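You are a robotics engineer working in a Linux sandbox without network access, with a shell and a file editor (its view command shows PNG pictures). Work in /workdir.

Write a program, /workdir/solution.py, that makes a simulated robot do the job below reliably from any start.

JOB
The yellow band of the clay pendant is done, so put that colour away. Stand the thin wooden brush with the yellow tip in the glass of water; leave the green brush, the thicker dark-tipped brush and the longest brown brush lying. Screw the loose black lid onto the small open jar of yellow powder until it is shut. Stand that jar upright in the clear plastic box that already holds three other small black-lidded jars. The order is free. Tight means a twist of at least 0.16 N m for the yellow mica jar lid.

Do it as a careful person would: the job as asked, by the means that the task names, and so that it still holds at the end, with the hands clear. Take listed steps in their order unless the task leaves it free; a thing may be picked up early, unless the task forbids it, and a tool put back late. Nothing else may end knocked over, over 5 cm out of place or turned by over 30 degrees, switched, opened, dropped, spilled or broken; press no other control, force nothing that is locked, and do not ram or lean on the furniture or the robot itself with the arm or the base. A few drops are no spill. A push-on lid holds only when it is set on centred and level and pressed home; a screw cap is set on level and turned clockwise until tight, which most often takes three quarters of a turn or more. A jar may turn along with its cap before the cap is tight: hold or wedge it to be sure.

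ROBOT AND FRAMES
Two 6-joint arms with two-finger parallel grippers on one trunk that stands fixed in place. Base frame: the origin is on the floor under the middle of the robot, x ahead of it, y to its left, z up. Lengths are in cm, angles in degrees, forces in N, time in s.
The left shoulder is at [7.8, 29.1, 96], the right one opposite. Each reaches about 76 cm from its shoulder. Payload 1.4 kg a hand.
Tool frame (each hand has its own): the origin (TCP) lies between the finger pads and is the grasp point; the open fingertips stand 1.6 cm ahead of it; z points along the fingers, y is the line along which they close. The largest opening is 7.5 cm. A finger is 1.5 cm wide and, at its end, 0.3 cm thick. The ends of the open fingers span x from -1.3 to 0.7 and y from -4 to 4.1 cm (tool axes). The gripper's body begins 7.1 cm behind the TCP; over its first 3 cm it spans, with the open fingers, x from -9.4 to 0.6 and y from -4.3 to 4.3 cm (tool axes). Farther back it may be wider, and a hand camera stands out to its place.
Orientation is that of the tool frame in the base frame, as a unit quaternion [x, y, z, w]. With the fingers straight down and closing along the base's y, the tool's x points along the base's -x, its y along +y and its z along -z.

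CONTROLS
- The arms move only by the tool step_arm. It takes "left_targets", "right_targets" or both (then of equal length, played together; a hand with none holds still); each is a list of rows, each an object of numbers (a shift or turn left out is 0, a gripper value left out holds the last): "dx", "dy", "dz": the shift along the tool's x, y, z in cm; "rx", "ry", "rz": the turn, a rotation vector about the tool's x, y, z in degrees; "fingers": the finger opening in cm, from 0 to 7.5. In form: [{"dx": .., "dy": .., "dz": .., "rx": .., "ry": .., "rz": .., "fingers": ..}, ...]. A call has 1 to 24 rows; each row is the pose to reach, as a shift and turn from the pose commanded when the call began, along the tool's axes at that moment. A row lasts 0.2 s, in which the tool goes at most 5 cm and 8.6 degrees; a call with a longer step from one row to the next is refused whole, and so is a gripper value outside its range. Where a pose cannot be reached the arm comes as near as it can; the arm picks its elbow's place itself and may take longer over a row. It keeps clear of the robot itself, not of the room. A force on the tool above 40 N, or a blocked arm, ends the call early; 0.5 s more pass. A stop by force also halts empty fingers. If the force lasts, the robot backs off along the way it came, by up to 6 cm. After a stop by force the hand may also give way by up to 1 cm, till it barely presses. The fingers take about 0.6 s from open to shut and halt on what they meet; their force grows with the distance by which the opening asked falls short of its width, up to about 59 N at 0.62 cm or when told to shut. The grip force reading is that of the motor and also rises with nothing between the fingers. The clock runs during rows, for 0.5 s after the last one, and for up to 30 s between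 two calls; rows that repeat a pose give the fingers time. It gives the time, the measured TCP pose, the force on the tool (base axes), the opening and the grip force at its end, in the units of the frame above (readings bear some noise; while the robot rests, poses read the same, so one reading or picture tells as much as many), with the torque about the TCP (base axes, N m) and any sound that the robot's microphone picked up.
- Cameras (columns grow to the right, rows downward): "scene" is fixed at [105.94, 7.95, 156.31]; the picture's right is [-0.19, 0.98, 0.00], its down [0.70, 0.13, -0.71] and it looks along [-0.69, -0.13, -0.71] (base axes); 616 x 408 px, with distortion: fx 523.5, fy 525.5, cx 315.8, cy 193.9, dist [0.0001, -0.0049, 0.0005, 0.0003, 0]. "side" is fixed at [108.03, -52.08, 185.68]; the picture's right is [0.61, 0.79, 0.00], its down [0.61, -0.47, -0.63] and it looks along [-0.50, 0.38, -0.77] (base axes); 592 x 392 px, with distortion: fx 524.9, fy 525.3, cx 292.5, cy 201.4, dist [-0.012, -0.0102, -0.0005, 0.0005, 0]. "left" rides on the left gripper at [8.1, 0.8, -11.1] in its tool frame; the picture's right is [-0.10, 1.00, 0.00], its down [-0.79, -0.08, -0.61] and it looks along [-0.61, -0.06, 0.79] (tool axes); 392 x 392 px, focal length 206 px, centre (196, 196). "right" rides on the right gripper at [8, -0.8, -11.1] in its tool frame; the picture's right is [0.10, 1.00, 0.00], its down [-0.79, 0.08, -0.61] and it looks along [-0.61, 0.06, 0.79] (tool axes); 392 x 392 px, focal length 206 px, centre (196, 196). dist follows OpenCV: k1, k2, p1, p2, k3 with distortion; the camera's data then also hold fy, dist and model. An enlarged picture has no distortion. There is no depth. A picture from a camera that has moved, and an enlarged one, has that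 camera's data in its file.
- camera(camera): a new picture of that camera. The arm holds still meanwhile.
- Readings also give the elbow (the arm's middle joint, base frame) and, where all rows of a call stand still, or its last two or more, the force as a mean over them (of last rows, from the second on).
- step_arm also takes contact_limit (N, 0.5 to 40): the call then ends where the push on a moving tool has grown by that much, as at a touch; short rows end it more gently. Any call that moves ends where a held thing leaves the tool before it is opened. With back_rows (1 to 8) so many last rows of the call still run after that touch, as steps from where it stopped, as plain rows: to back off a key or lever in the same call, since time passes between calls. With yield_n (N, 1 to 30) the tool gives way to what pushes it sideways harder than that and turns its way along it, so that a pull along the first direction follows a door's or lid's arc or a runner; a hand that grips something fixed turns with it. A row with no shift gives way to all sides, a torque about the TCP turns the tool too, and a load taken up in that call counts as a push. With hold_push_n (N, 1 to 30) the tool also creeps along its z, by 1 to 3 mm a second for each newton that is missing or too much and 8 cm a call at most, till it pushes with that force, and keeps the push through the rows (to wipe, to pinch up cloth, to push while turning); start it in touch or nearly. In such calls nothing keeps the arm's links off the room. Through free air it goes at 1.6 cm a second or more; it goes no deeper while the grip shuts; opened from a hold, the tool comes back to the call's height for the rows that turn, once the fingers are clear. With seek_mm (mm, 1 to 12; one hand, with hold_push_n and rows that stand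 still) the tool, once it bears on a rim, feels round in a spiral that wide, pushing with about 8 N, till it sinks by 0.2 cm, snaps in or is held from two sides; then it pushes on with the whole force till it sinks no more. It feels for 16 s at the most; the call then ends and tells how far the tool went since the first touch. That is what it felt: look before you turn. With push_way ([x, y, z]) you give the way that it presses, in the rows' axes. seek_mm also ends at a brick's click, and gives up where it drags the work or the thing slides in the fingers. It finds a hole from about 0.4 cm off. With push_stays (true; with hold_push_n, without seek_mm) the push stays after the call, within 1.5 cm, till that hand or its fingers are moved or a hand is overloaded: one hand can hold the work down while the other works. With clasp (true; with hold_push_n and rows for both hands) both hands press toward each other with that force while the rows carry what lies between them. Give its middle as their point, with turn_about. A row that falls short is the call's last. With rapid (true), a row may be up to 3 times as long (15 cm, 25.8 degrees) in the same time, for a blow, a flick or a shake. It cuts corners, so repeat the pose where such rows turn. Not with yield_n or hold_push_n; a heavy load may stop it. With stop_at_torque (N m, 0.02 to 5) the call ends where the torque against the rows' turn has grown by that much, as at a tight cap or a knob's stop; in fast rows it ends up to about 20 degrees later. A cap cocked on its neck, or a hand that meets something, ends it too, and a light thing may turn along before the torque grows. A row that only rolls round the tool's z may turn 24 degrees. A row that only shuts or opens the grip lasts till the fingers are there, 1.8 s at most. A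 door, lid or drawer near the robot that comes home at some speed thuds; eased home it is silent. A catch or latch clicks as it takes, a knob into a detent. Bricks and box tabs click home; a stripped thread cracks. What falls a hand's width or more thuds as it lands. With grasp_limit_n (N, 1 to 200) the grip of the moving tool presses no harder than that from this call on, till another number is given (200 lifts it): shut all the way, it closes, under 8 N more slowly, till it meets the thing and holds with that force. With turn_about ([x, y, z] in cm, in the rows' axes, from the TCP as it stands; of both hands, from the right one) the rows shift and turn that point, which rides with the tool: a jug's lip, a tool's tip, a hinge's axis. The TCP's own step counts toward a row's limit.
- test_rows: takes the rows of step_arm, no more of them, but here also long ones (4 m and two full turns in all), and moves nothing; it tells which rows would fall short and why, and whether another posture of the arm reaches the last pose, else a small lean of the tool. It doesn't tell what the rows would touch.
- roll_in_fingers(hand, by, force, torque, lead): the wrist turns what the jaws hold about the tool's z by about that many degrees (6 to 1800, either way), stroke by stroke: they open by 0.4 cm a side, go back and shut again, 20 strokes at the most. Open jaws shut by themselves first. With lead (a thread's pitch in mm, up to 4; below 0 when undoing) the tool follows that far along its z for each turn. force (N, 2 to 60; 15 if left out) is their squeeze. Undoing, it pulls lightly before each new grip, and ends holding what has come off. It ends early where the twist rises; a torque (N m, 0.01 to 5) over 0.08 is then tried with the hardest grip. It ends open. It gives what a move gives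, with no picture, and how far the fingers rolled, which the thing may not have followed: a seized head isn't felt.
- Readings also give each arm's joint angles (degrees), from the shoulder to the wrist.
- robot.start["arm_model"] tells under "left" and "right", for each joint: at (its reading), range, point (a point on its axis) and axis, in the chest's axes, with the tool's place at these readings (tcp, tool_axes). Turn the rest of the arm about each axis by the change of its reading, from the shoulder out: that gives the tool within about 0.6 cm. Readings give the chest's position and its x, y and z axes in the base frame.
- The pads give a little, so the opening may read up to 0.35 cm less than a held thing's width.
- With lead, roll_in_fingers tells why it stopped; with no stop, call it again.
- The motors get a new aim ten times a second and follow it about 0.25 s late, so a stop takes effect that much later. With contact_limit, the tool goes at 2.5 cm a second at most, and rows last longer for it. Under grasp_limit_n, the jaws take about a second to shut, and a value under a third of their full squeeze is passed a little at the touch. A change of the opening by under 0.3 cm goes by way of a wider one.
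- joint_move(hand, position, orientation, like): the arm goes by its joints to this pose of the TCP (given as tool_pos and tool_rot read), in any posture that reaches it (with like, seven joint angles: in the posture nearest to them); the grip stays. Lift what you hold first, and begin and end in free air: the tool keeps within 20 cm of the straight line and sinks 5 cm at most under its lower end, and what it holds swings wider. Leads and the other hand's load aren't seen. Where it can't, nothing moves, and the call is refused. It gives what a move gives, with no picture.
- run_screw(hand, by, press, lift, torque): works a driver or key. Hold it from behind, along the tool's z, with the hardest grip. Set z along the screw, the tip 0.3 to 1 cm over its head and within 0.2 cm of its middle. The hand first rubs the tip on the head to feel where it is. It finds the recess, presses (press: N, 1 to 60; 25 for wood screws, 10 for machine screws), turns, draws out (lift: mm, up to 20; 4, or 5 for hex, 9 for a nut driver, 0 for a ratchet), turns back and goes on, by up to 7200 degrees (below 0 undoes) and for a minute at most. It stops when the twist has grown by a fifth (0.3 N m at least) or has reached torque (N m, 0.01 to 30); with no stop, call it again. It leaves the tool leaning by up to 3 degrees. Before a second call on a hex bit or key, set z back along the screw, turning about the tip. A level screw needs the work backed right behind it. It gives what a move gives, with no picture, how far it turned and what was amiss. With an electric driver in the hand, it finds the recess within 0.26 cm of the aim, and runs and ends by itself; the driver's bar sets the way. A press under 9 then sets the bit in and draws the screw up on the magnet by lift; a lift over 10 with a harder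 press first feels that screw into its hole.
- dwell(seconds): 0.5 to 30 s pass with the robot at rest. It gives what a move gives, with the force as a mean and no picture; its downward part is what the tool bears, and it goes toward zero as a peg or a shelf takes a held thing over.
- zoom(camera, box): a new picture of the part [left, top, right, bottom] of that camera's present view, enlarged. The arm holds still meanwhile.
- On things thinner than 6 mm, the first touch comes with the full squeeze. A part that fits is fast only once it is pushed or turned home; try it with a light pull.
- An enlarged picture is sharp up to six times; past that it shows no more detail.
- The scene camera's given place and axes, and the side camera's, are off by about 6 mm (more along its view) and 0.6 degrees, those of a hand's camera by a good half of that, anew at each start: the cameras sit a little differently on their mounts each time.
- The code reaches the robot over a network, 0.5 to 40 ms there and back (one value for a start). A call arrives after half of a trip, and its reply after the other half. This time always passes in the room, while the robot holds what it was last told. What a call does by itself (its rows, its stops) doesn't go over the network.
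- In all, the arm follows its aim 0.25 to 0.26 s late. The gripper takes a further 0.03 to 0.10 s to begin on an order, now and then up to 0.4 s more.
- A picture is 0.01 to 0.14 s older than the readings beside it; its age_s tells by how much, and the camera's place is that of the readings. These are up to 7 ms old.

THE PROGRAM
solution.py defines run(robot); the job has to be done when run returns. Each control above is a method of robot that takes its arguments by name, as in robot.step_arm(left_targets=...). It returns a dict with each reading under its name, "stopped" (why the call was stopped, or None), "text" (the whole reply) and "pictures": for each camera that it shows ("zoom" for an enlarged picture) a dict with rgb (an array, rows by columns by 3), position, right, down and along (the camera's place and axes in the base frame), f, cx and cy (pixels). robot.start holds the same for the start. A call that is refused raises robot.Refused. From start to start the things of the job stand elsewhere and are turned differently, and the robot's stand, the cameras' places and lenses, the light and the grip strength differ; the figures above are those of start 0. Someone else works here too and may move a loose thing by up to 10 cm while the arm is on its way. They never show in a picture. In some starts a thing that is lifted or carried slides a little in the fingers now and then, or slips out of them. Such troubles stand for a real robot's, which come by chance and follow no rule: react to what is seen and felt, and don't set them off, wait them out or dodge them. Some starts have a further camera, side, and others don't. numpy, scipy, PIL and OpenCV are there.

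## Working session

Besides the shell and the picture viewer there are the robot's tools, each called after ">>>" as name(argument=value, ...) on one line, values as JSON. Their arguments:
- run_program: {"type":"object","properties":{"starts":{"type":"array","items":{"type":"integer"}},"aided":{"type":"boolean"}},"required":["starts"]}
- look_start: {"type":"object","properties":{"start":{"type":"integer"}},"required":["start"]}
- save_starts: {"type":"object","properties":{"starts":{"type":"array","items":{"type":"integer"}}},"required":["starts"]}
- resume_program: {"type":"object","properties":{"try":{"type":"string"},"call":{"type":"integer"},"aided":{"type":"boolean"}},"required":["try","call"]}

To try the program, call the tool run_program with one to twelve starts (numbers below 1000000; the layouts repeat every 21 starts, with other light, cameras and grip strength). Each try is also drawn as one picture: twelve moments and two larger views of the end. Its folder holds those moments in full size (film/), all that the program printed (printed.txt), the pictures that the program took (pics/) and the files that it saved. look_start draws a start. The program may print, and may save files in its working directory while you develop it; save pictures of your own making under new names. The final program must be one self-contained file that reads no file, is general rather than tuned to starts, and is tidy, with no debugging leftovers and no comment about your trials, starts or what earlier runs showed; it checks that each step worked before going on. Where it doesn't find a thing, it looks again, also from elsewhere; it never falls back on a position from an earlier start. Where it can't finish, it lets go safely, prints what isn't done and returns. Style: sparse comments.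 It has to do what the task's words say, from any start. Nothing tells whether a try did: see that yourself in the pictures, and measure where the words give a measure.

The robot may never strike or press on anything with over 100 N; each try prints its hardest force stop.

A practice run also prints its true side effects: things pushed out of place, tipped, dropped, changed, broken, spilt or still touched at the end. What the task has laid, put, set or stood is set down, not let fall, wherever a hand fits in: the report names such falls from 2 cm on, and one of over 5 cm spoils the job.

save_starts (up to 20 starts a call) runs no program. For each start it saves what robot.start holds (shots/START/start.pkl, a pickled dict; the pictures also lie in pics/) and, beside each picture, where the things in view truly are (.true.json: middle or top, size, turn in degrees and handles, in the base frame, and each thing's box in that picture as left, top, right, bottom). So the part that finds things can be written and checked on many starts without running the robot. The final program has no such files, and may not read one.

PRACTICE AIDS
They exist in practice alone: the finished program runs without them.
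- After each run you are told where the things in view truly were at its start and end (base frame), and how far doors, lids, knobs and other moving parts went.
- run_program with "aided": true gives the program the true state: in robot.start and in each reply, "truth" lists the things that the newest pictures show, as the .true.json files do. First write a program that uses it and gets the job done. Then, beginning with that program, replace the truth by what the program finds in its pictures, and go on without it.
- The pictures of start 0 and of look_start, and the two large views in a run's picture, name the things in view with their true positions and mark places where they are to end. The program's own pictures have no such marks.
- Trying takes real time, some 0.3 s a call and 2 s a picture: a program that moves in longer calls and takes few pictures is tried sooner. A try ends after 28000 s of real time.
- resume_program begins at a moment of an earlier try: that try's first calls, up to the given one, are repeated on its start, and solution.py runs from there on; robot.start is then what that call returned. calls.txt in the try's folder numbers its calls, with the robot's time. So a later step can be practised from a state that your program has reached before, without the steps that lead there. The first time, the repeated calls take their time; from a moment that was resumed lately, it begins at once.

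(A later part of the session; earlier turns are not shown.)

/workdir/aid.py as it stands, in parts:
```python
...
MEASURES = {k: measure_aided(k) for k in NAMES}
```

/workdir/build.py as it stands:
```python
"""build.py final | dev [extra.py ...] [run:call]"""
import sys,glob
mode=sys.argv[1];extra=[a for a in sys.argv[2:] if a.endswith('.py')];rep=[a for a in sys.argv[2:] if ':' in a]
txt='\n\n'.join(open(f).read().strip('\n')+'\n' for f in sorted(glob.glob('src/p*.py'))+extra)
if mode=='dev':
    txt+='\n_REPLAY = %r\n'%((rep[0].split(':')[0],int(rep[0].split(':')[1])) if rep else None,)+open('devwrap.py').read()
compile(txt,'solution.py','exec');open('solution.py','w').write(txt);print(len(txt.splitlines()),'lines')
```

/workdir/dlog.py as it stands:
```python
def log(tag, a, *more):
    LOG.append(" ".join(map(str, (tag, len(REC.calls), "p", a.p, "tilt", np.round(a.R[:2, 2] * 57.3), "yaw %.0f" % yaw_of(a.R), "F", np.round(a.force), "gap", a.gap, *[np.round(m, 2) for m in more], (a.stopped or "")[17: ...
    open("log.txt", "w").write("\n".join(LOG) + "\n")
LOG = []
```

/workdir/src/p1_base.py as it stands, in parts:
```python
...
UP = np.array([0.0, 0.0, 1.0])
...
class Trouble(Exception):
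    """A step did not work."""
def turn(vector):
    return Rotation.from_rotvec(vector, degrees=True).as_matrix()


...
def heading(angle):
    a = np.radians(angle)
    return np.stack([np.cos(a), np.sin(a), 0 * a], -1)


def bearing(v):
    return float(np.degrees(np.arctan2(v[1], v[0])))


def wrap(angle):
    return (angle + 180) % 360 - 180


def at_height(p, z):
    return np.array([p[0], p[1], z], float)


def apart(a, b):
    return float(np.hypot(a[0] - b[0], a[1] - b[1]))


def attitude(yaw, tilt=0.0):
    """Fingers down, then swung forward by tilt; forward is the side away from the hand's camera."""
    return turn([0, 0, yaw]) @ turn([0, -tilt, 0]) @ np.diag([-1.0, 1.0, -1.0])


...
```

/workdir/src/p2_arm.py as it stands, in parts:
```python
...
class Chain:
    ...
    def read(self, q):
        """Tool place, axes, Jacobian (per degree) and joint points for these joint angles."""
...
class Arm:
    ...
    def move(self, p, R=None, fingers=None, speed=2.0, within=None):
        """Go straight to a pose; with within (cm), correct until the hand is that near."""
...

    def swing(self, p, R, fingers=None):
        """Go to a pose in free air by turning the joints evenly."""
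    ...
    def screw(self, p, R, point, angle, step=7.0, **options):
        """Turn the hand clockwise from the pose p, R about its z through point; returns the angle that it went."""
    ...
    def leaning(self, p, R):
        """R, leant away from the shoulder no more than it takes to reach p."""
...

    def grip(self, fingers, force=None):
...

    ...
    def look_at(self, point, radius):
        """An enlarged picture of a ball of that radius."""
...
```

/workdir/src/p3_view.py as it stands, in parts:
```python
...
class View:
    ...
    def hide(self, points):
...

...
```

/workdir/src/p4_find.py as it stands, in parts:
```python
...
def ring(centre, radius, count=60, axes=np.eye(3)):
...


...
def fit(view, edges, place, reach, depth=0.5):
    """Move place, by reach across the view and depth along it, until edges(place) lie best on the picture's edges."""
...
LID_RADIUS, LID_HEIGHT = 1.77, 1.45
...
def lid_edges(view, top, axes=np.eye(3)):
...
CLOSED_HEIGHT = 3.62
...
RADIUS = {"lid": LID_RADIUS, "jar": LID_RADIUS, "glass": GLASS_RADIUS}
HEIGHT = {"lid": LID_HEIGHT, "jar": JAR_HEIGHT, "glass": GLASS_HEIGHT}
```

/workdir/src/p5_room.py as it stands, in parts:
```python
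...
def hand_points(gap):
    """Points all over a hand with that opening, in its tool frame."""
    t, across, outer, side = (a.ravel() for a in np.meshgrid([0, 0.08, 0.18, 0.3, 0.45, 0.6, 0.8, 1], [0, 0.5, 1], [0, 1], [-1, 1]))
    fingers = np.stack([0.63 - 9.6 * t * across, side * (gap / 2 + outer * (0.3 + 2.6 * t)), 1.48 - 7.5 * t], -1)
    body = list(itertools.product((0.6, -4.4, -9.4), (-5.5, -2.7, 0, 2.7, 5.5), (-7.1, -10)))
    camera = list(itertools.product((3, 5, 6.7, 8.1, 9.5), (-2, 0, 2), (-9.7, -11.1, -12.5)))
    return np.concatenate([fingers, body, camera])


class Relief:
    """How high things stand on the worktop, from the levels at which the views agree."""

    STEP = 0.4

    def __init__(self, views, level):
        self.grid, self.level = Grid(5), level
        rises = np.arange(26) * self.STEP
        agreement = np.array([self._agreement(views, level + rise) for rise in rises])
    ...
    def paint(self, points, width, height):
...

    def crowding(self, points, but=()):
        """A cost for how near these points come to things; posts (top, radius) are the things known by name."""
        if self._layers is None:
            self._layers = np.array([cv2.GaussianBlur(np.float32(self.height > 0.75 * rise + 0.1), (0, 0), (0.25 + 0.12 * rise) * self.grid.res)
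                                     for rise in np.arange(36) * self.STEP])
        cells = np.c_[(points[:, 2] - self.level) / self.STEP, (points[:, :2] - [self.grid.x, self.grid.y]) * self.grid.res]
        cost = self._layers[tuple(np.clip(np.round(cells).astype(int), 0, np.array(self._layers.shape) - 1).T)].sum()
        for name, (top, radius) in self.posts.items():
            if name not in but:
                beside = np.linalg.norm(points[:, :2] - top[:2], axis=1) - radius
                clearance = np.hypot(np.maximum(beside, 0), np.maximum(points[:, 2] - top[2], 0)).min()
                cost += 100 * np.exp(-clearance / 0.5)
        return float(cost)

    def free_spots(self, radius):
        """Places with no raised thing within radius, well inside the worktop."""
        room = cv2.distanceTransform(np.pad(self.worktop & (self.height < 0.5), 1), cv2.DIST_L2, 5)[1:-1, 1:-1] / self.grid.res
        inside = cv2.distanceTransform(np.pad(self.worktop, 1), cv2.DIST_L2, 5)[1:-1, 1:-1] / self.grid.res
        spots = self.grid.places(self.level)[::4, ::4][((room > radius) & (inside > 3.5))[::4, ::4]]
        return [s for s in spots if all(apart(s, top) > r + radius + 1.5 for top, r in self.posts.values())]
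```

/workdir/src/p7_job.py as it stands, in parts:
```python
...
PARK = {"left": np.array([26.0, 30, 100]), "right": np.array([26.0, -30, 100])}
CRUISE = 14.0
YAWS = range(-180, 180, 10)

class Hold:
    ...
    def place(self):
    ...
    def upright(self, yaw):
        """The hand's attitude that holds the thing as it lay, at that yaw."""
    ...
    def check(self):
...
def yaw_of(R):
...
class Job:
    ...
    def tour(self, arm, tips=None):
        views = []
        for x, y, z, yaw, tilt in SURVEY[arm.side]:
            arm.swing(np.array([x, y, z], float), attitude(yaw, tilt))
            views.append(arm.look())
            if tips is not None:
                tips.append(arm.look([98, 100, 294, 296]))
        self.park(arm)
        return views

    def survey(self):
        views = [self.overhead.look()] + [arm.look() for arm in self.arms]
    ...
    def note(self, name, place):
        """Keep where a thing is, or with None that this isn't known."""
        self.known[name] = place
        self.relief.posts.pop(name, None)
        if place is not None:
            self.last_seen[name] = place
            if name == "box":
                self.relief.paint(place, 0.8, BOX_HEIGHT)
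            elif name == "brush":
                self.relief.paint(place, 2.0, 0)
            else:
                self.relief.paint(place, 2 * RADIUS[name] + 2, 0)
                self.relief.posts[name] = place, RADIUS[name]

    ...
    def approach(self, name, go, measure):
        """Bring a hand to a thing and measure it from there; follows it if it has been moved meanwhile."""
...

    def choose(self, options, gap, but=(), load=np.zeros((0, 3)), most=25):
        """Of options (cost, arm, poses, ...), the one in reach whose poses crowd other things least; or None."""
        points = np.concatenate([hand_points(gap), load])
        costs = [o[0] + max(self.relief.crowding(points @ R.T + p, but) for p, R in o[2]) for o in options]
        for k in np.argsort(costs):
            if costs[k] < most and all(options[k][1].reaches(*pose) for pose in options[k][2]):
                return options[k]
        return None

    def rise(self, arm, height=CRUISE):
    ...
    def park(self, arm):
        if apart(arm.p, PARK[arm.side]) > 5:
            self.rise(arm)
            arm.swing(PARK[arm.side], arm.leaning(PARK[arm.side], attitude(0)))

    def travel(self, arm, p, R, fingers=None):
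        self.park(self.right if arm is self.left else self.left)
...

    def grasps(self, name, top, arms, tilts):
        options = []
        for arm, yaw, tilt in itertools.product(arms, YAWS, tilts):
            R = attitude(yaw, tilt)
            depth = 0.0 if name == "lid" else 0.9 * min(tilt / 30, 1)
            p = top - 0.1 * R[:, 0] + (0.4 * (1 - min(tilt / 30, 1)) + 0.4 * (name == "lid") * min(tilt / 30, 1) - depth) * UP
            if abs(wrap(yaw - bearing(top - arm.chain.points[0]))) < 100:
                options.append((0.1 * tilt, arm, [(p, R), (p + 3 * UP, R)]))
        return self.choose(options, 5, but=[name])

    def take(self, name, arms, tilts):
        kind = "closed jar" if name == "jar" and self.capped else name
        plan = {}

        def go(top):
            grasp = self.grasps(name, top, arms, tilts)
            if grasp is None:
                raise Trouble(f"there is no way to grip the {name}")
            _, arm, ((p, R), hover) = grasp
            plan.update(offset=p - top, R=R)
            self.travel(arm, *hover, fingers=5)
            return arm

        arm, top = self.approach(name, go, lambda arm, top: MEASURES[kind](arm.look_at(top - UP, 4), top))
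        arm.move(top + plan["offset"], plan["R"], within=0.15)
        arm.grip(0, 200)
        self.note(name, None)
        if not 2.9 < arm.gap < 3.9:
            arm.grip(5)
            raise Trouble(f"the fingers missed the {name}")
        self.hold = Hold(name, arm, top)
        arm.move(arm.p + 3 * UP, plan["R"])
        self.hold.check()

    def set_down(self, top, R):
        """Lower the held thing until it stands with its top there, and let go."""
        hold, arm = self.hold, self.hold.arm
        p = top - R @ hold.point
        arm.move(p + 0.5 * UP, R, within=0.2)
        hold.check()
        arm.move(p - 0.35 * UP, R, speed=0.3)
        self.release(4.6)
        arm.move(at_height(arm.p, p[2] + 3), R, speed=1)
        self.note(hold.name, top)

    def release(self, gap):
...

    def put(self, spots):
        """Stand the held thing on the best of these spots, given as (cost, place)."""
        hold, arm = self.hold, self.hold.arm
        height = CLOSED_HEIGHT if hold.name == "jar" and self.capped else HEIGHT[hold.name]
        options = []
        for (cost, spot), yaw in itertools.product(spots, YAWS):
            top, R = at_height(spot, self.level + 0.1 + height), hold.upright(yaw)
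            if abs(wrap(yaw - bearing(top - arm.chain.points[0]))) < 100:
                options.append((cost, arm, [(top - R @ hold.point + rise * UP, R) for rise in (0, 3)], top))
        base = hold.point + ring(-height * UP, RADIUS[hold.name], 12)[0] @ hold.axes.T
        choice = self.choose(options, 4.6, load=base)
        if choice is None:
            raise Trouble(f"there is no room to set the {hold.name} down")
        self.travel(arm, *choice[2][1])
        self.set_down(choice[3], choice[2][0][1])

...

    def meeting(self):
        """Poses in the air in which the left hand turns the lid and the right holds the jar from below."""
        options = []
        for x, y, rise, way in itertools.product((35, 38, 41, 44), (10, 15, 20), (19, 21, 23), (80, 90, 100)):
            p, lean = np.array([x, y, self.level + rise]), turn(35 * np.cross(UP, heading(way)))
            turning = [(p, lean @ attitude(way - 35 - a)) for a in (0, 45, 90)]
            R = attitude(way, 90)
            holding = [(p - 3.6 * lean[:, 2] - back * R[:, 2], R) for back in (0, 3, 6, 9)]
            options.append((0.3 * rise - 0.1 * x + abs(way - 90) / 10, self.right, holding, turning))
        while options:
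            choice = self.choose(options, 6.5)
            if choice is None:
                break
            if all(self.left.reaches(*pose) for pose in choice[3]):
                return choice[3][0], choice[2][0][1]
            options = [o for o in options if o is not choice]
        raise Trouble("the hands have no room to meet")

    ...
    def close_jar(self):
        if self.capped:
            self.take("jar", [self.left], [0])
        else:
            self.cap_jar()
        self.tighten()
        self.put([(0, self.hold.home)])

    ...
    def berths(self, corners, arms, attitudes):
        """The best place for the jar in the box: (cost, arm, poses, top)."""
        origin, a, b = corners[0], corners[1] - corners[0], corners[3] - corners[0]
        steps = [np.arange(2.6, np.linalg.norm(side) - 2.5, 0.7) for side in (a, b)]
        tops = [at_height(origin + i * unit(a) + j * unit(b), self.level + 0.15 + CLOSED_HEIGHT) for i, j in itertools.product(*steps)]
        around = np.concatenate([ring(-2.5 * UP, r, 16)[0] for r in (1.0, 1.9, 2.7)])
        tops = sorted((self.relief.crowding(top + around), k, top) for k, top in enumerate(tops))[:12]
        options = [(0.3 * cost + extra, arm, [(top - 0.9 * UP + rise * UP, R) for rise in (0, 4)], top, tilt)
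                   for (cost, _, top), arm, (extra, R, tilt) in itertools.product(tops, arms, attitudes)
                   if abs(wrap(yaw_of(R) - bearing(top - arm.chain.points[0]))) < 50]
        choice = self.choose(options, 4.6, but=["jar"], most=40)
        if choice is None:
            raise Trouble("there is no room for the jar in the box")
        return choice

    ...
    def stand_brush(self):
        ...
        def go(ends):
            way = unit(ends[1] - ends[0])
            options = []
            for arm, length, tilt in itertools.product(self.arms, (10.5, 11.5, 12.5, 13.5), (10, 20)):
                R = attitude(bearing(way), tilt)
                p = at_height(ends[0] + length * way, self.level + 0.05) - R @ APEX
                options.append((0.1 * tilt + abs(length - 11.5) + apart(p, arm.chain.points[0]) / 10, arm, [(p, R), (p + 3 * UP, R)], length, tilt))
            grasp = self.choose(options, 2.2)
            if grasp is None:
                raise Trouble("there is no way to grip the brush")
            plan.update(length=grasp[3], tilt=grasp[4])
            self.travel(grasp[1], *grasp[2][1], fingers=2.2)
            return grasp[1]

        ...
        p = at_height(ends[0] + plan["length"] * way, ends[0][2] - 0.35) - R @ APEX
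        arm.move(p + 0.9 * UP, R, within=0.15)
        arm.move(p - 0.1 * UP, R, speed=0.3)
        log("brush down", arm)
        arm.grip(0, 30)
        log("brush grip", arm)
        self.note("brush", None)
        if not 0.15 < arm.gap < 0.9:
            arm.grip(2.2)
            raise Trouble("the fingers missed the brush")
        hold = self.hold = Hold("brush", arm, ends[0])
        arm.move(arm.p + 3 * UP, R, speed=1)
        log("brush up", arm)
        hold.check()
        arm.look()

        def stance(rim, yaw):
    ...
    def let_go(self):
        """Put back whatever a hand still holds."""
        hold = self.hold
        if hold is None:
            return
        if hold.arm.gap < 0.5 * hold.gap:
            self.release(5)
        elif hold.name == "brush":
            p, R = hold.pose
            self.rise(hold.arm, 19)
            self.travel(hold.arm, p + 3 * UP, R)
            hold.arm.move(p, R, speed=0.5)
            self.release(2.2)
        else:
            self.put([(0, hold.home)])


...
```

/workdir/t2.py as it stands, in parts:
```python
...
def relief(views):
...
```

>>> resume_program(try="022_start0", call=52, aided=true)

```text
start 0: the program ran to its end; ended at 184 s after 134 calls; force stops 0; side effects: brush green was pushed out of place; jar yellow/cap is still touched; picture: runs/025_start0/film.png
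truly, at the start (base frame, cm): round paint brush middle [36.2, 16.5, 80.4], turned 92.0 degrees; water cup top [39.5, 3.1, 80.7], turned -90.0 degrees; yellow mica jar middle [46.1, 15.5, 81.8], turned 161.0 degrees; clear pigment box top [63.9, -15.6, 80.1], turned -116.0 degrees; short paint brush middle [39.2, 14.5, 80.4], turned -79.0 degrees; brush water glass middle [39.5, 3.2, 83.9], turned -90.0 degrees; order form middle [37.1, -23.2, 80.0], its own corners [[30.6, -9.0, 80.1], [29.6, -36.9, 80.0], [43.6, -37.4, 80.0], [44.6, -9.5, 80.0]], 100% lying open; thin paint brush middle [42.4, 16.7, 80.4], turned -69.0 degrees; yellow mica jar lid middle [43.0, 9.0, 80.8], turned -90.0 degrees; long paint brush middle [44.9, -0.8, 80.5], turned -7.0 degrees; clay scrap middle [49.0, -24.4, 84.6], turned 168.0 degrees; clear plastic bag middle [48.8, -24.3, 84.5]; packing slip middle [47.4, -19.8, 80.0], its own corners [[42.7, -8.7, 80.0], [38.9, -28.3, 80.0], [52.1, -30.9, 80.0], [55.9, -11.3, 80.0]], 100% lying open; clay scrap middle [48.8, -24.6, 83.9], turned -124.0 degrees; paper scrap middle [43.7, 26.5, 80.3], its own corners [[37.3, 29.0, 80.7], [43.1, 19.7, 81.3], [50.2, 23.9, 80.8], [44.3, 33.4, 80.4]], 100% lying open; clay scrap middle [49.2, -24.3, 83.2], turned -170.0 degrees
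truly, at the end (base frame, cm): round paint brush middle [36.2, 16.5, 80.4], turned 92.0 degrees; water cup top [39.5, 3.1, 80.6], turned -90.0 degrees; yellow mica jar middle [43.7, 18.0, 85.9], turned 175.0 degrees; clear pigment box top [63.9, -15.6, 80.1], turned -116.0 degrees; yellow mica jar lid middle [43.7, 18.1, 87.3], turned -88.0 degrees; thin paint brush middle [42.2, 16.8, 80.4], turned -70.0 degrees; silicone mat middle [48.5, 17.3, 80.1], turned -90.0 degrees; short paint brush middle [39.0, 14.5, 80.4], turned -78.0 degrees; needle tool middle [51.8, 18.8, 80.5], turned -32.0 degrees; paper scrap middle [43.7, 26.5, 80.3], its own corners [[37.3, 29.2, 80.7], [42.9, 19.8, 81.2], [50.1, 23.9, 80.8], [44.4, 33.5, 80.4]], 100% lying open; oval clay pendant middle [44.9, 27.3, 80.3], turned -61.0 degrees; bead pot lid middle [52.2, 11.6, 81.2], turned 67.0 degrees; bead pot middle [52.2, 11.6, 80.7], turned 67.0 degrees; pink mica jar lid middle [55.5, 28.1, 83.0], turned 28.0 degrees; brush water glass middle [39.5, 3.1, 83.9], turned -90.0 degrees; pink mica jar middle [55.5, 28.1, 81.8], turned 28.0 degrees
0.2 0 z -0.25 [0.2 0.  2.3] 3 0 | -0.28 | -0.30 | -0.30 | -0.73 [0.1 0.  1.8] 3 0
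-0.2 0 z 0.12 [0.  0.1 2.3] 2 3 | -0.59 [0.1 0.  1.4] 3 3
0 0.2 z -0.24 [0.1 0.  1.5] 3 3 [0.1 0.  1.5] 3 3
0 -0.2 z -0.04 [0.1 0.1 1.5] 2 2 [0.1 0.1 1.5] 2 2
0.2 0.2 z -0.01 [0.  0.  1.5] 3 3 [0.  0.  1.5] 3 3
-0.2 -0.2 z 0.26 [0.  0.  1.5] 2 2 [0.  0.  1.5] 2 2
-0.2 0.2 z -0.34 [0.  0.  1.5] 2 2 [0.  0.  1.5] 2 2
0.2 -0.2 z -0.55 [0.  0.  1.5] 2 2 [0.  0.  1.5] 2 2
0 0 z -0.31 [0.  0.  1.5] 2 2 [0.  0.  1.5] 2 2
0 0 z -0.63 [0.  0.  1.4] 2 2 [0.  0.  1.4] 2 2
Traceback (most recent call last):
  File "solution.py", line 1374, in run
    _run(rec)
    ~~~~^^^^^
  File "solution.py", line 1233, in run
    step()
    ~~~~^^
  File "solution.py", line 1102, in close_jar
    self.cap_jar()
    ~~~~~~~~~~~~^^
  File "solution.py", line 1328, in cap_jar
    raise SystemError
SystemError

calls 186
```

```bash
cd /workdir
python3 - <<'EOF'
s=open('/workdir/src/p5_room.py').read()
s=s.replace("1.48 - 7.5 * t], -1)","1.6 - 7.6 * t], -1)")
a=s.index("        for name, (top, radius) in self.posts.items():");b=s.index("        return float(cost)")
s=s[:a]+'''        return float(cost) + sum(100 * np.exp(-post.clearance(points) / 0.4) for name, post in self.posts.items() if name not in but)
'''+s[b+len("        return float(cost)\n"):]
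s=s.replace("; posts (top, radius) are the things known by name.","; posts are the things whose shape is known.")
s=s.replace('''    def crowding(''','''    def add(self, name, post):
        self.paint(post.ends, 2 * post.radius + 2, 0)
        self.posts[name] = post

    def crowding(''')
s=s.replace("return [s for s in spots if all(apart(s, top) > r + radius + 1.5 for top, r in self.posts.values())]","return [s for s in spots if all(post.clearance(s[None]) > radius + 0.5 for post in self.posts.values())]")
s=s.replace('''class Relief:''','''class Post:
    """What stands within radius of a level line or point, up to its height."""

    def __init__(self, ends, radius):
        self.ends, self.radius = np.reshape(ends, (-1, 3)), radius

    def clearance(self, points):
        way, offsets = (self.ends[-1] - self.ends[0])[:2], points[:, :2] - self.ends[0, :2]
        along = np.clip(offsets @ way / (way @ way + 1e-9), 0, 1)
        beside = np.linalg.norm(offsets - along[:, None] * way, axis=1) - self.radius
        return np.hypot(np.maximum(beside, 0), np.maximum(points[:, 2] - self.ends[0, 2], 0)).min()


class Relief:''')
open('/workdir/src/p5_room.py','w').write(s)

s=open('/workdir/src/p7_job.py').read()
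s=s.replace('''        return views

    def note(''','''        for k, ends in enumerate(find_rods(views, self.level)):
            if self.known["brush"] is None or self.relief.posts["brush"].clearance(ends.mean(0)[None]) > 0.5:
                self.relief.add(k, Post(ends + 0.35 * UP, 0.35))
        return views

    def note(''')
s=s.replace('''                self.relief.paint(place, 2.0, 0)
            else:
                self.relief.paint(place, 2 * RADIUS[name] + 2, 0)
                self.relief.posts[name] = place, RADIUS[name]''','''                self.relief.add(name, Post(place + 0.35 * UP, 0.35))
            else:
                self.relief.add(name, Post(place, RADIUS[name]))''')
s=s.replace("most=25):","most=70):").replace('but=["jar"], most=40)','but=["jar"])')
s=s.replace("grasp = self.choose(options, 2.2)",'grasp = self.choose(options, 1.9, but=["brush"])').replace("fingers=2.2","fingers=1.9").replace("arm.grip(2.2)","arm.grip(1.9)").replace("self.release(2.2)","self.release(1.9)")
a=s.index("    def grasps(");b=s.index("    def take(")
s=s[:a]+'''    def grasps(self, name, top, arms, tilts):
        """The best grip on a lid or jar: (cost, arm, poses)."""
        options = []
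        for arm, yaw, tilt in itertools.product(arms, YAWS, tilts):
            if abs(wrap(yaw - bearing(top - arm.chain.points[0]))) < 110:
                R = attitude(yaw, tilt)
                p = top - 0.1 * R[:, 0] + (0.45 - (0 if name == "lid" else 1.35 * min(tilt / 30, 1))) * UP
                options.append((0.2 * tilt, arm, [(p, R), (p + 3 * UP, R)]))
        return self.choose(options, OPENING, but=[name])

'''+s[b:]
s=s.replace("fingers=5)","fingers=OPENING)").replace("arm.grip(5)\n","arm.grip(OPENING)\n").replace("self.release(4.6)","self.release(OPENING)").replace("self.choose(options, 4.6,","self.choose(options, OPENING,")
s=s.replace("CRUISE = 14.0","CRUISE = 14.0\nOPENING = 4.6")
a=s.index("    def put(");b=s.index("    def meeting(")
s=s[:a]+'''    def put(self, suits=lambda top: True):
        """Stand the held thing on a free spot near where it was taken, if possible on one that suits."""
        hold, arm = self.hold, self.hold.arm
        height = CLOSED_HEIGHT if hold.name == "jar" and self.capped else HEIGHT[hold.name]
        spots = [hold.home, *ring(hold.home, 0.7, 8)[0], *self.relief.free_spots(2.2)]
        tops = [at_height(spot, self.level + 0.1 + height) for spot in spots]
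        base = ring(-height * UP, RADIUS[hold.name], 16)[0]
        tops.sort(key=lambda top: self.relief.crowding(top + base) + apart(top, hold.home))
        for test in (suits, lambda top: True):
            for top in tops[:80]:
                attitudes = [hold.upright(yaw) for yaw in YAWS if abs(wrap(yaw - bearing(top - arm.chain.points[0]))) < 110]
                choice = self.choose([(0, arm, [(top - R @ hold.point + rise * UP, R) for rise in (0, 3)]) for R in attitudes], OPENING, most=25)
                if choice and test(top):
                    self.travel(arm, *choice[2][1])
                    return self.set_down(top, choice[2][0][1])
        raise Trouble(f"there is no room to set the {hold.name} down")

    # ------------------------------------------------------------ closing the jar

    def twist(self, top):
        """The left hand's best quarter turn over the jar: (cost, arm, poses)."""
        p = top + 1.1 * UP
        options = [(abs(wrap(yaw - 45 - bearing(top - self.left.chain.points[0]))) / -45, self.left,
                    [(p, attitude(yaw - a)) for a in (0, 45, 90)] + [(p + 3 * UP, attitude(yaw))]) for yaw in YAWS]
        return self.choose(options, 3.6, but=["jar", "lid"])

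    def cap_jar(self):
        arm, plan = self.left, {}
        self.take("lid", [arm], [0])
        hold = self.hold

        def go(top):
            twist = self.twist(top)
            if twist is None:
                raise Trouble("the hand cannot turn the lid where the jar stands")
            plan["R"] = twist[2][0][1]
            self.travel(arm, top + 4.6 * UP, plan["R"])
            return arm

        def measure(arm, top):
            hold.check()
            view = arm.look_at(top + 1.5 * UP, 4.5)
            axes = arm.R @ hold.axes
            lid, _ = fit(view, lambda v, t: lid_edges(v, t, axes), hold.place, 0.5)
            hold.point = arm.R.T @ (lid - arm.p)
            view.hide(np.concatenate([ring(lid - h * axes[:, 2], LID_RADIUS + 0.1, axes=axes)[0] for h in (0, LID_HEIGHT)]))
            return MEASURES["jar"](view, top)

        for _ in range(6):
            _, top = self.approach("jar", go, measure)
            if self.seat_lid(top, plan["R"]):
                self.capped, hold.name, hold.home = True, "jar", top
                self.note("jar", None)
                return
            arm.move(arm.p + 1.5 * UP, speed=0.5)
        raise Trouble("the lid does not go onto the jar")

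    def seat_lid(self, top, R):
        """Press the lid lightly on the jar's mouth and twist it, so that it slips over the neck."""
        arm, hold = self.left, self.hold
        arm.move(top + (LID_HEIGHT + 0.35) * UP - R @ hold.point, R, within=0.1)
        hold.check()
        pressed = top + (LID_HEIGHT - 0.75) * UP
        arm.move(pressed - R @ hold.point, R, speed=0.15)
        for _ in range(3):
            log("twist", arm, top[2] + LID_HEIGHT - hold.place[2], apart(hold.place, top), hold.point)
            if top[2] + LID_HEIGHT - hold.place[2] > 0.45:
                pressed = top + (LID_HEIGHT - 1.3) * UP
            arm.screw(pressed - R @ hold.point, R, pressed, 30, step=5.0)
            R = turn([0, 0, -30]) @ R
        log("twist", arm, top[2] + LID_HEIGHT - hold.place[2], apart(hold.place, top))
        if top[2] + LID_HEIGHT - hold.place[2] < 0.45:
            return False
        arm.move(top + (LID_HEIGHT - 1.4) * UP - R @ hold.point, R, speed=0.15)
        log("seated", arm, top[2] + LID_HEIGHT - hold.place[2], apart(hold.place, top))
        return True

'''+s[b:]
s=s.replace("self.put([(0, self.hold.home)])","self.put(lambda top: self.grasps('jar', top, [self.right], [42]))").replace("self.put([(0, hold.home)])","self.put()")
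s=s.replace('''        self.rise(arm)
        over = at_height(p, max(p[2], self.level + CRUISE))
        arm.swing(over, arm.leaning(over, R), fingers)
''','''        if apart(arm.p, p) > 1.5 or abs(wrap(yaw_of(arm.R) - yaw_of(R))) > 100 or fingers is not None:
            self.rise(arm)
            over = at_height(p, max(p[2], self.level + CRUISE))
            arm.swing(over, arm.leaning(over, R), fingers)
''')
open('/workdir/src/p7_job.py','w').write(s)
EOF
cat >> aid.py <<'EOF'

def find_rods(views, level):
    out = []
    for x in REC.start["truth"]["things"] if isinstance(REC.start["truth"], dict) else REC.start["truth"]:
        if x["name"].endswith("paint brush"):
            out.append(np.array(x["centre"]) + np.outer([1, -1], heading(x["yaw"])) * x["size"][0] / 2)
    return out
EOF
python3 build.py dev dlog.py aid.py 022_start0:45
```

```text
1373 lines
```

>>> resume_program(try="022_start0", call=45, aided=true)

```text
start 0: the program ran to its end; ended at 257 s after 112 calls; force stops 0; side effects: none; picture: runs/026_start0/film.png
truly, at the start (base frame, cm): round paint brush middle [36.2, 16.5, 80.4], turned 92.0 degrees; water cup top [39.5, 3.1, 80.7], turned -90.0 degrees; yellow mica jar middle [46.1, 15.5, 81.8], turned 161.0 degrees; clear pigment box top [63.9, -15.6, 80.1], turned -116.0 degrees; short paint brush middle [39.2, 14.5, 80.4], turned -79.0 degrees; brush water glass middle [39.5, 3.2, 83.9], turned -90.0 degrees; order form middle [37.1, -23.2, 80.0], its own corners [[30.6, -9.0, 80.1], [29.6, -36.9, 80.0], [43.6, -37.4, 80.0], [44.6, -9.5, 80.0]], 100% lying open; thin paint brush middle [42.4, 16.7, 80.4], turned -69.0 degrees; yellow mica jar lid middle [43.0, 9.0, 80.8], turned -90.0 degrees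; long paint brush middle [44.9, -0.8, 80.5], turned -7.0 degrees; clay scrap middle [49.0, -24.4, 84.6], turned 168.0 degrees; clear plastic bag middle [48.8, -24.3, 84.5]; packing slip middle [47.4, -19.8, 80.0], its own corners [[42.7, -8.7, 80.0], [38.9, -28.3, 80.0], [52.1, -30.9, 80.0], [55.9, -11.3, 80.0]], 100% lying open; clay scrap middle [48.8, -24.6, 83.9], turned -124.0 degrees; paper scrap middle [43.7, 26.5, 80.3], its own corners [[37.3, 29.0, 80.7], [43.1, 19.7, 81.3], [50.2, 23.9, 80.8], [44.3, 33.4, 80.4]], 100% lying open; clay scrap middle [49.2, -24.3, 83.2], turned -170.0 degrees
truly, at the end (base frame, cm): round paint brush middle [42.2, 0.9, 88.6], turned 141.0 degrees; water cup top [39.5, 3.1, 80.6], turned -90.0 degrees; yellow mica jar middle [67.9, -13.6, 81.8], turned 10.0 degrees; clear pigment box top [63.9, -15.6, 80.1], turned -116.0 degrees; order form middle [37.1, -23.2, 80.0], its own corners [[30.6, -9.0, 80.1], [29.6, -36.9, 80.0], [43.6, -37.4, 80.0], [44.6, -9.5, 80.0]], 100% lying open; paper scrap middle [43.7, 26.5, 80.3], its own corners [[37.3, 29.0, 80.7], [43.1, 19.7, 81.3], [50.2, 23.9, 80.8], [44.3, 33.4, 80.4]], 100% lying open; oval clay pendant middle [45.0, 27.3, 80.3], turned -60.0 degrees; paper wipe middle [41.8, -42.8, 80.6], its own corners [[36.2, -38.9, 80.9], [36.4, -46.9, 81.0], [47.3, -46.7, 81.1], [47.1, -38.4, 81.1]], 73% lying open; short paint brush middle [39.2, 14.5, 80.4], turned -79.0 degrees; clay scrap middle [49.0, -24.4, 84.6], turned 168.0 degrees; clear plastic bag middle [48.8, -24.3, 84.5]; clay scrap middle [48.8, -24.6, 83.9], turned -124.0 degrees; thin paint brush middle [42.4, 16.7, 80.4], turned -69.0 degrees; clay scrap middle [48.7, -24.6, 82.4], turned -138.0 degrees; clay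 scrap middle [49.2, -24.3, 83.2], turned -170.0 degrees; purple mica jar lid middle [50.3, 34.9, 83.0], turned 92.0 degrees
calls 157
```

```bash
cd /workdir && cat $(ls -d runs/0* | tail -1)/log.txt
```

```text
fit lid 49 p [42.98  9.13 84.77] tilt [-1.  0.] yaw 40 F [-0. -0. -1.] gap 4.59 [ 0.17 -0.34 -0.18] 0.49 
fit jar 56 p [46.09 15.45 88.05] tilt [0. 0.] yaw 100 F [-0.  1.  2.] gap 3.4 [-0.05 -0.03 -0.25] 0.54 
twist 58 p [46.   15.73 84.05] tilt [-0.  0.] yaw 100 F [ 0. -0.  2.] gap 3.4 0.78 0.02 [0.27 0.01 0.23] 
twist 59 p [45.72 15.78 84.04] tilt [-1. -0.] yaw 70 F [-4.  0.  2.] gap 3.4 0.78 0.43 [0.27 0.01 0.23] 
twist 60 p [45.94 15.93 84.08] tilt [-1.  0.] yaw 40 F [-6.  2.  4.] gap 3.4 0.75 0.43 [0.27 0.01 0.23] 
twist 61 p [46.38 15.85 84.18] tilt [0. 0.] yaw 10 F [ 3. -0.  4.] gap 3.4 0.65 0.35 
seated 62 p [46.44 15.76 84.15] tilt [0. 0.] yaw 10 F [-2.  2.  6.] gap 3.4 0.68 0.27 
foot 70 p [34.98  3.33 96.1 ] tilt [ 0. 57.] yaw 90 F [-3. -2.  1.] gap 6.51 [0.12 0.69 0.4 ] 0.55 
turn 75 p [35.13  9.68 99.25] tilt [  0. -33.] yaw -40 F [ 1. -1. -2.] gap 3.4 89.76 
turn 81 p [35.05  9.69 99.34] tilt [  0. -33.] yaw -40 F [ 1.  1. -2.] gap 3.4 89.81 
turn 87 p [35.25  9.85 99.23] tilt [  0. -33.] yaw -7 F [-0. -0.  0.] gap 3.4 60.42  (left hand): the torque grew by the amount
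turn 92 p [35.35  9.91 98.93] tilt [ -0. -33.] yaw 55 F [-1.  1.  0.] gap 3.4 4.99 (left hand): the torque grew by the amount 
berth 103 p [ 25.86 -29.99 100.14] tilt [0. 0.] yaw 0 F [-3. -1. -3.] gap 5.99 [ 66.85 -13.31  83.74] 40 10.0 
fit closed jar 109 p [47.7  16.53 86.05] tilt [36. 13.] yaw 20 F [-0.  0. -0.] gap 4.59 [0.04 0.14 0.14] 0.66 
berth 124 p [ 67.65 -13.68  86.69] tilt [38. -0.] yaw 0 F [5. 2. 1.] gap 3.46 [ 67.48 -13.62  83.74] 
brush down 137 p [36.27 13.9  81.64] tilt [  1. -20.] yaw -88 F [2. 1. 1.] gap 1.89 
brush grip 138 p [36.21 13.87 81.66] tilt [  0. -20.] yaw -88 F [-1.  1.  2.] gap 0.38 
brush up 139 p [36.11 13.78 84.76] tilt [  1. -20.] yaw -88 F [ 0.  0. -2.] gap 0.38 
over glass 144 p [ 42.24   0.78 101.56] tilt [ 43. -36.] yaw -40 F [-1. -0.  1.] gap 0.38 
in glass 151 p [42.16  0.72 92.57] tilt [ 43. -36.] yaw -40 F [0. 0. 2.] gap 0.38 
```

View /workdir/runs/026_start0/film.png

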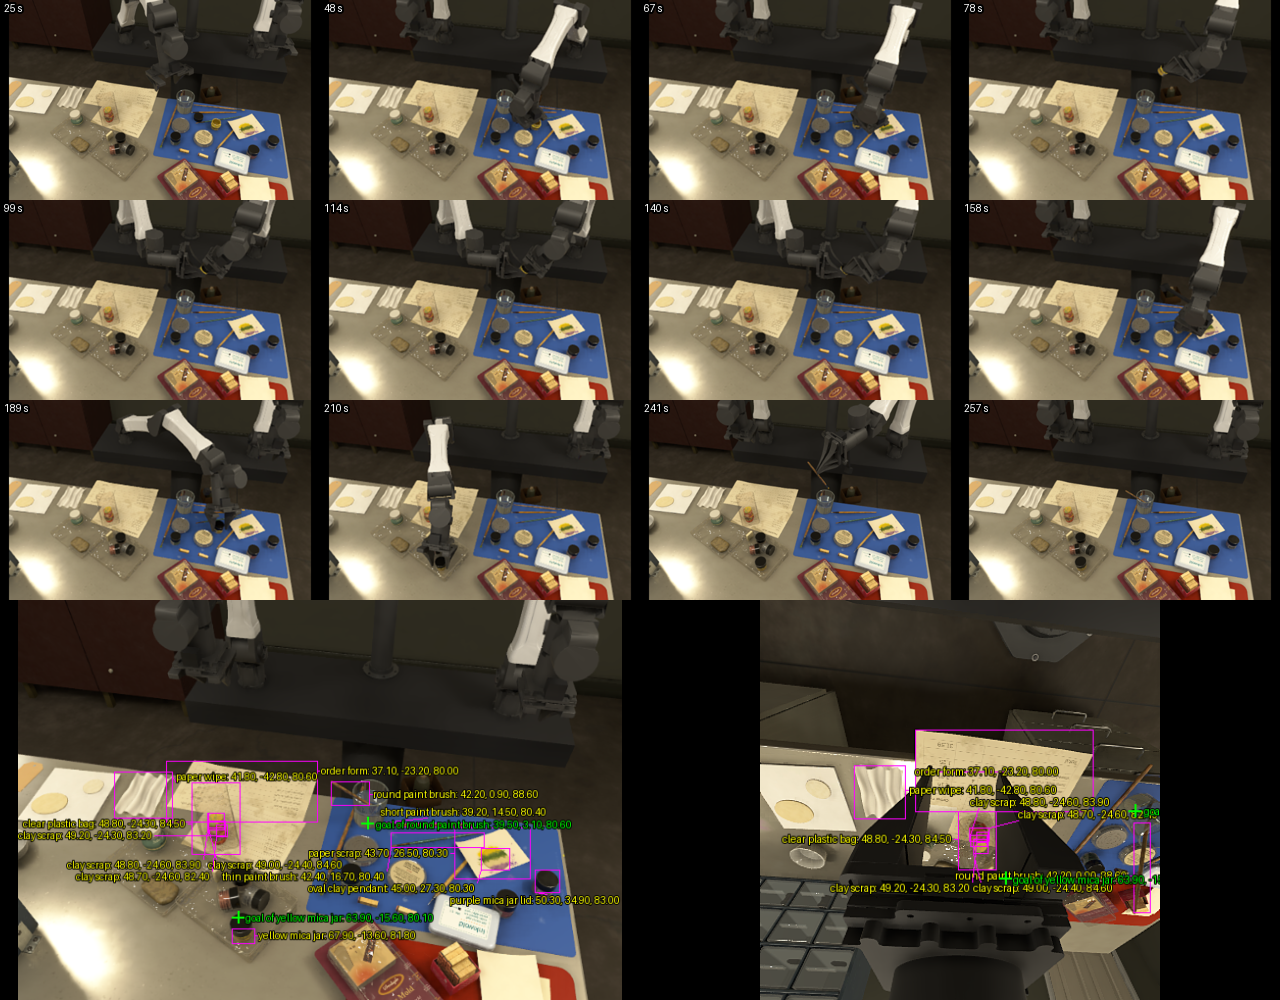

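```bash
cd /workdir && python3 build.py dev dlog.py aid.py
```

```text
1373 lines
```

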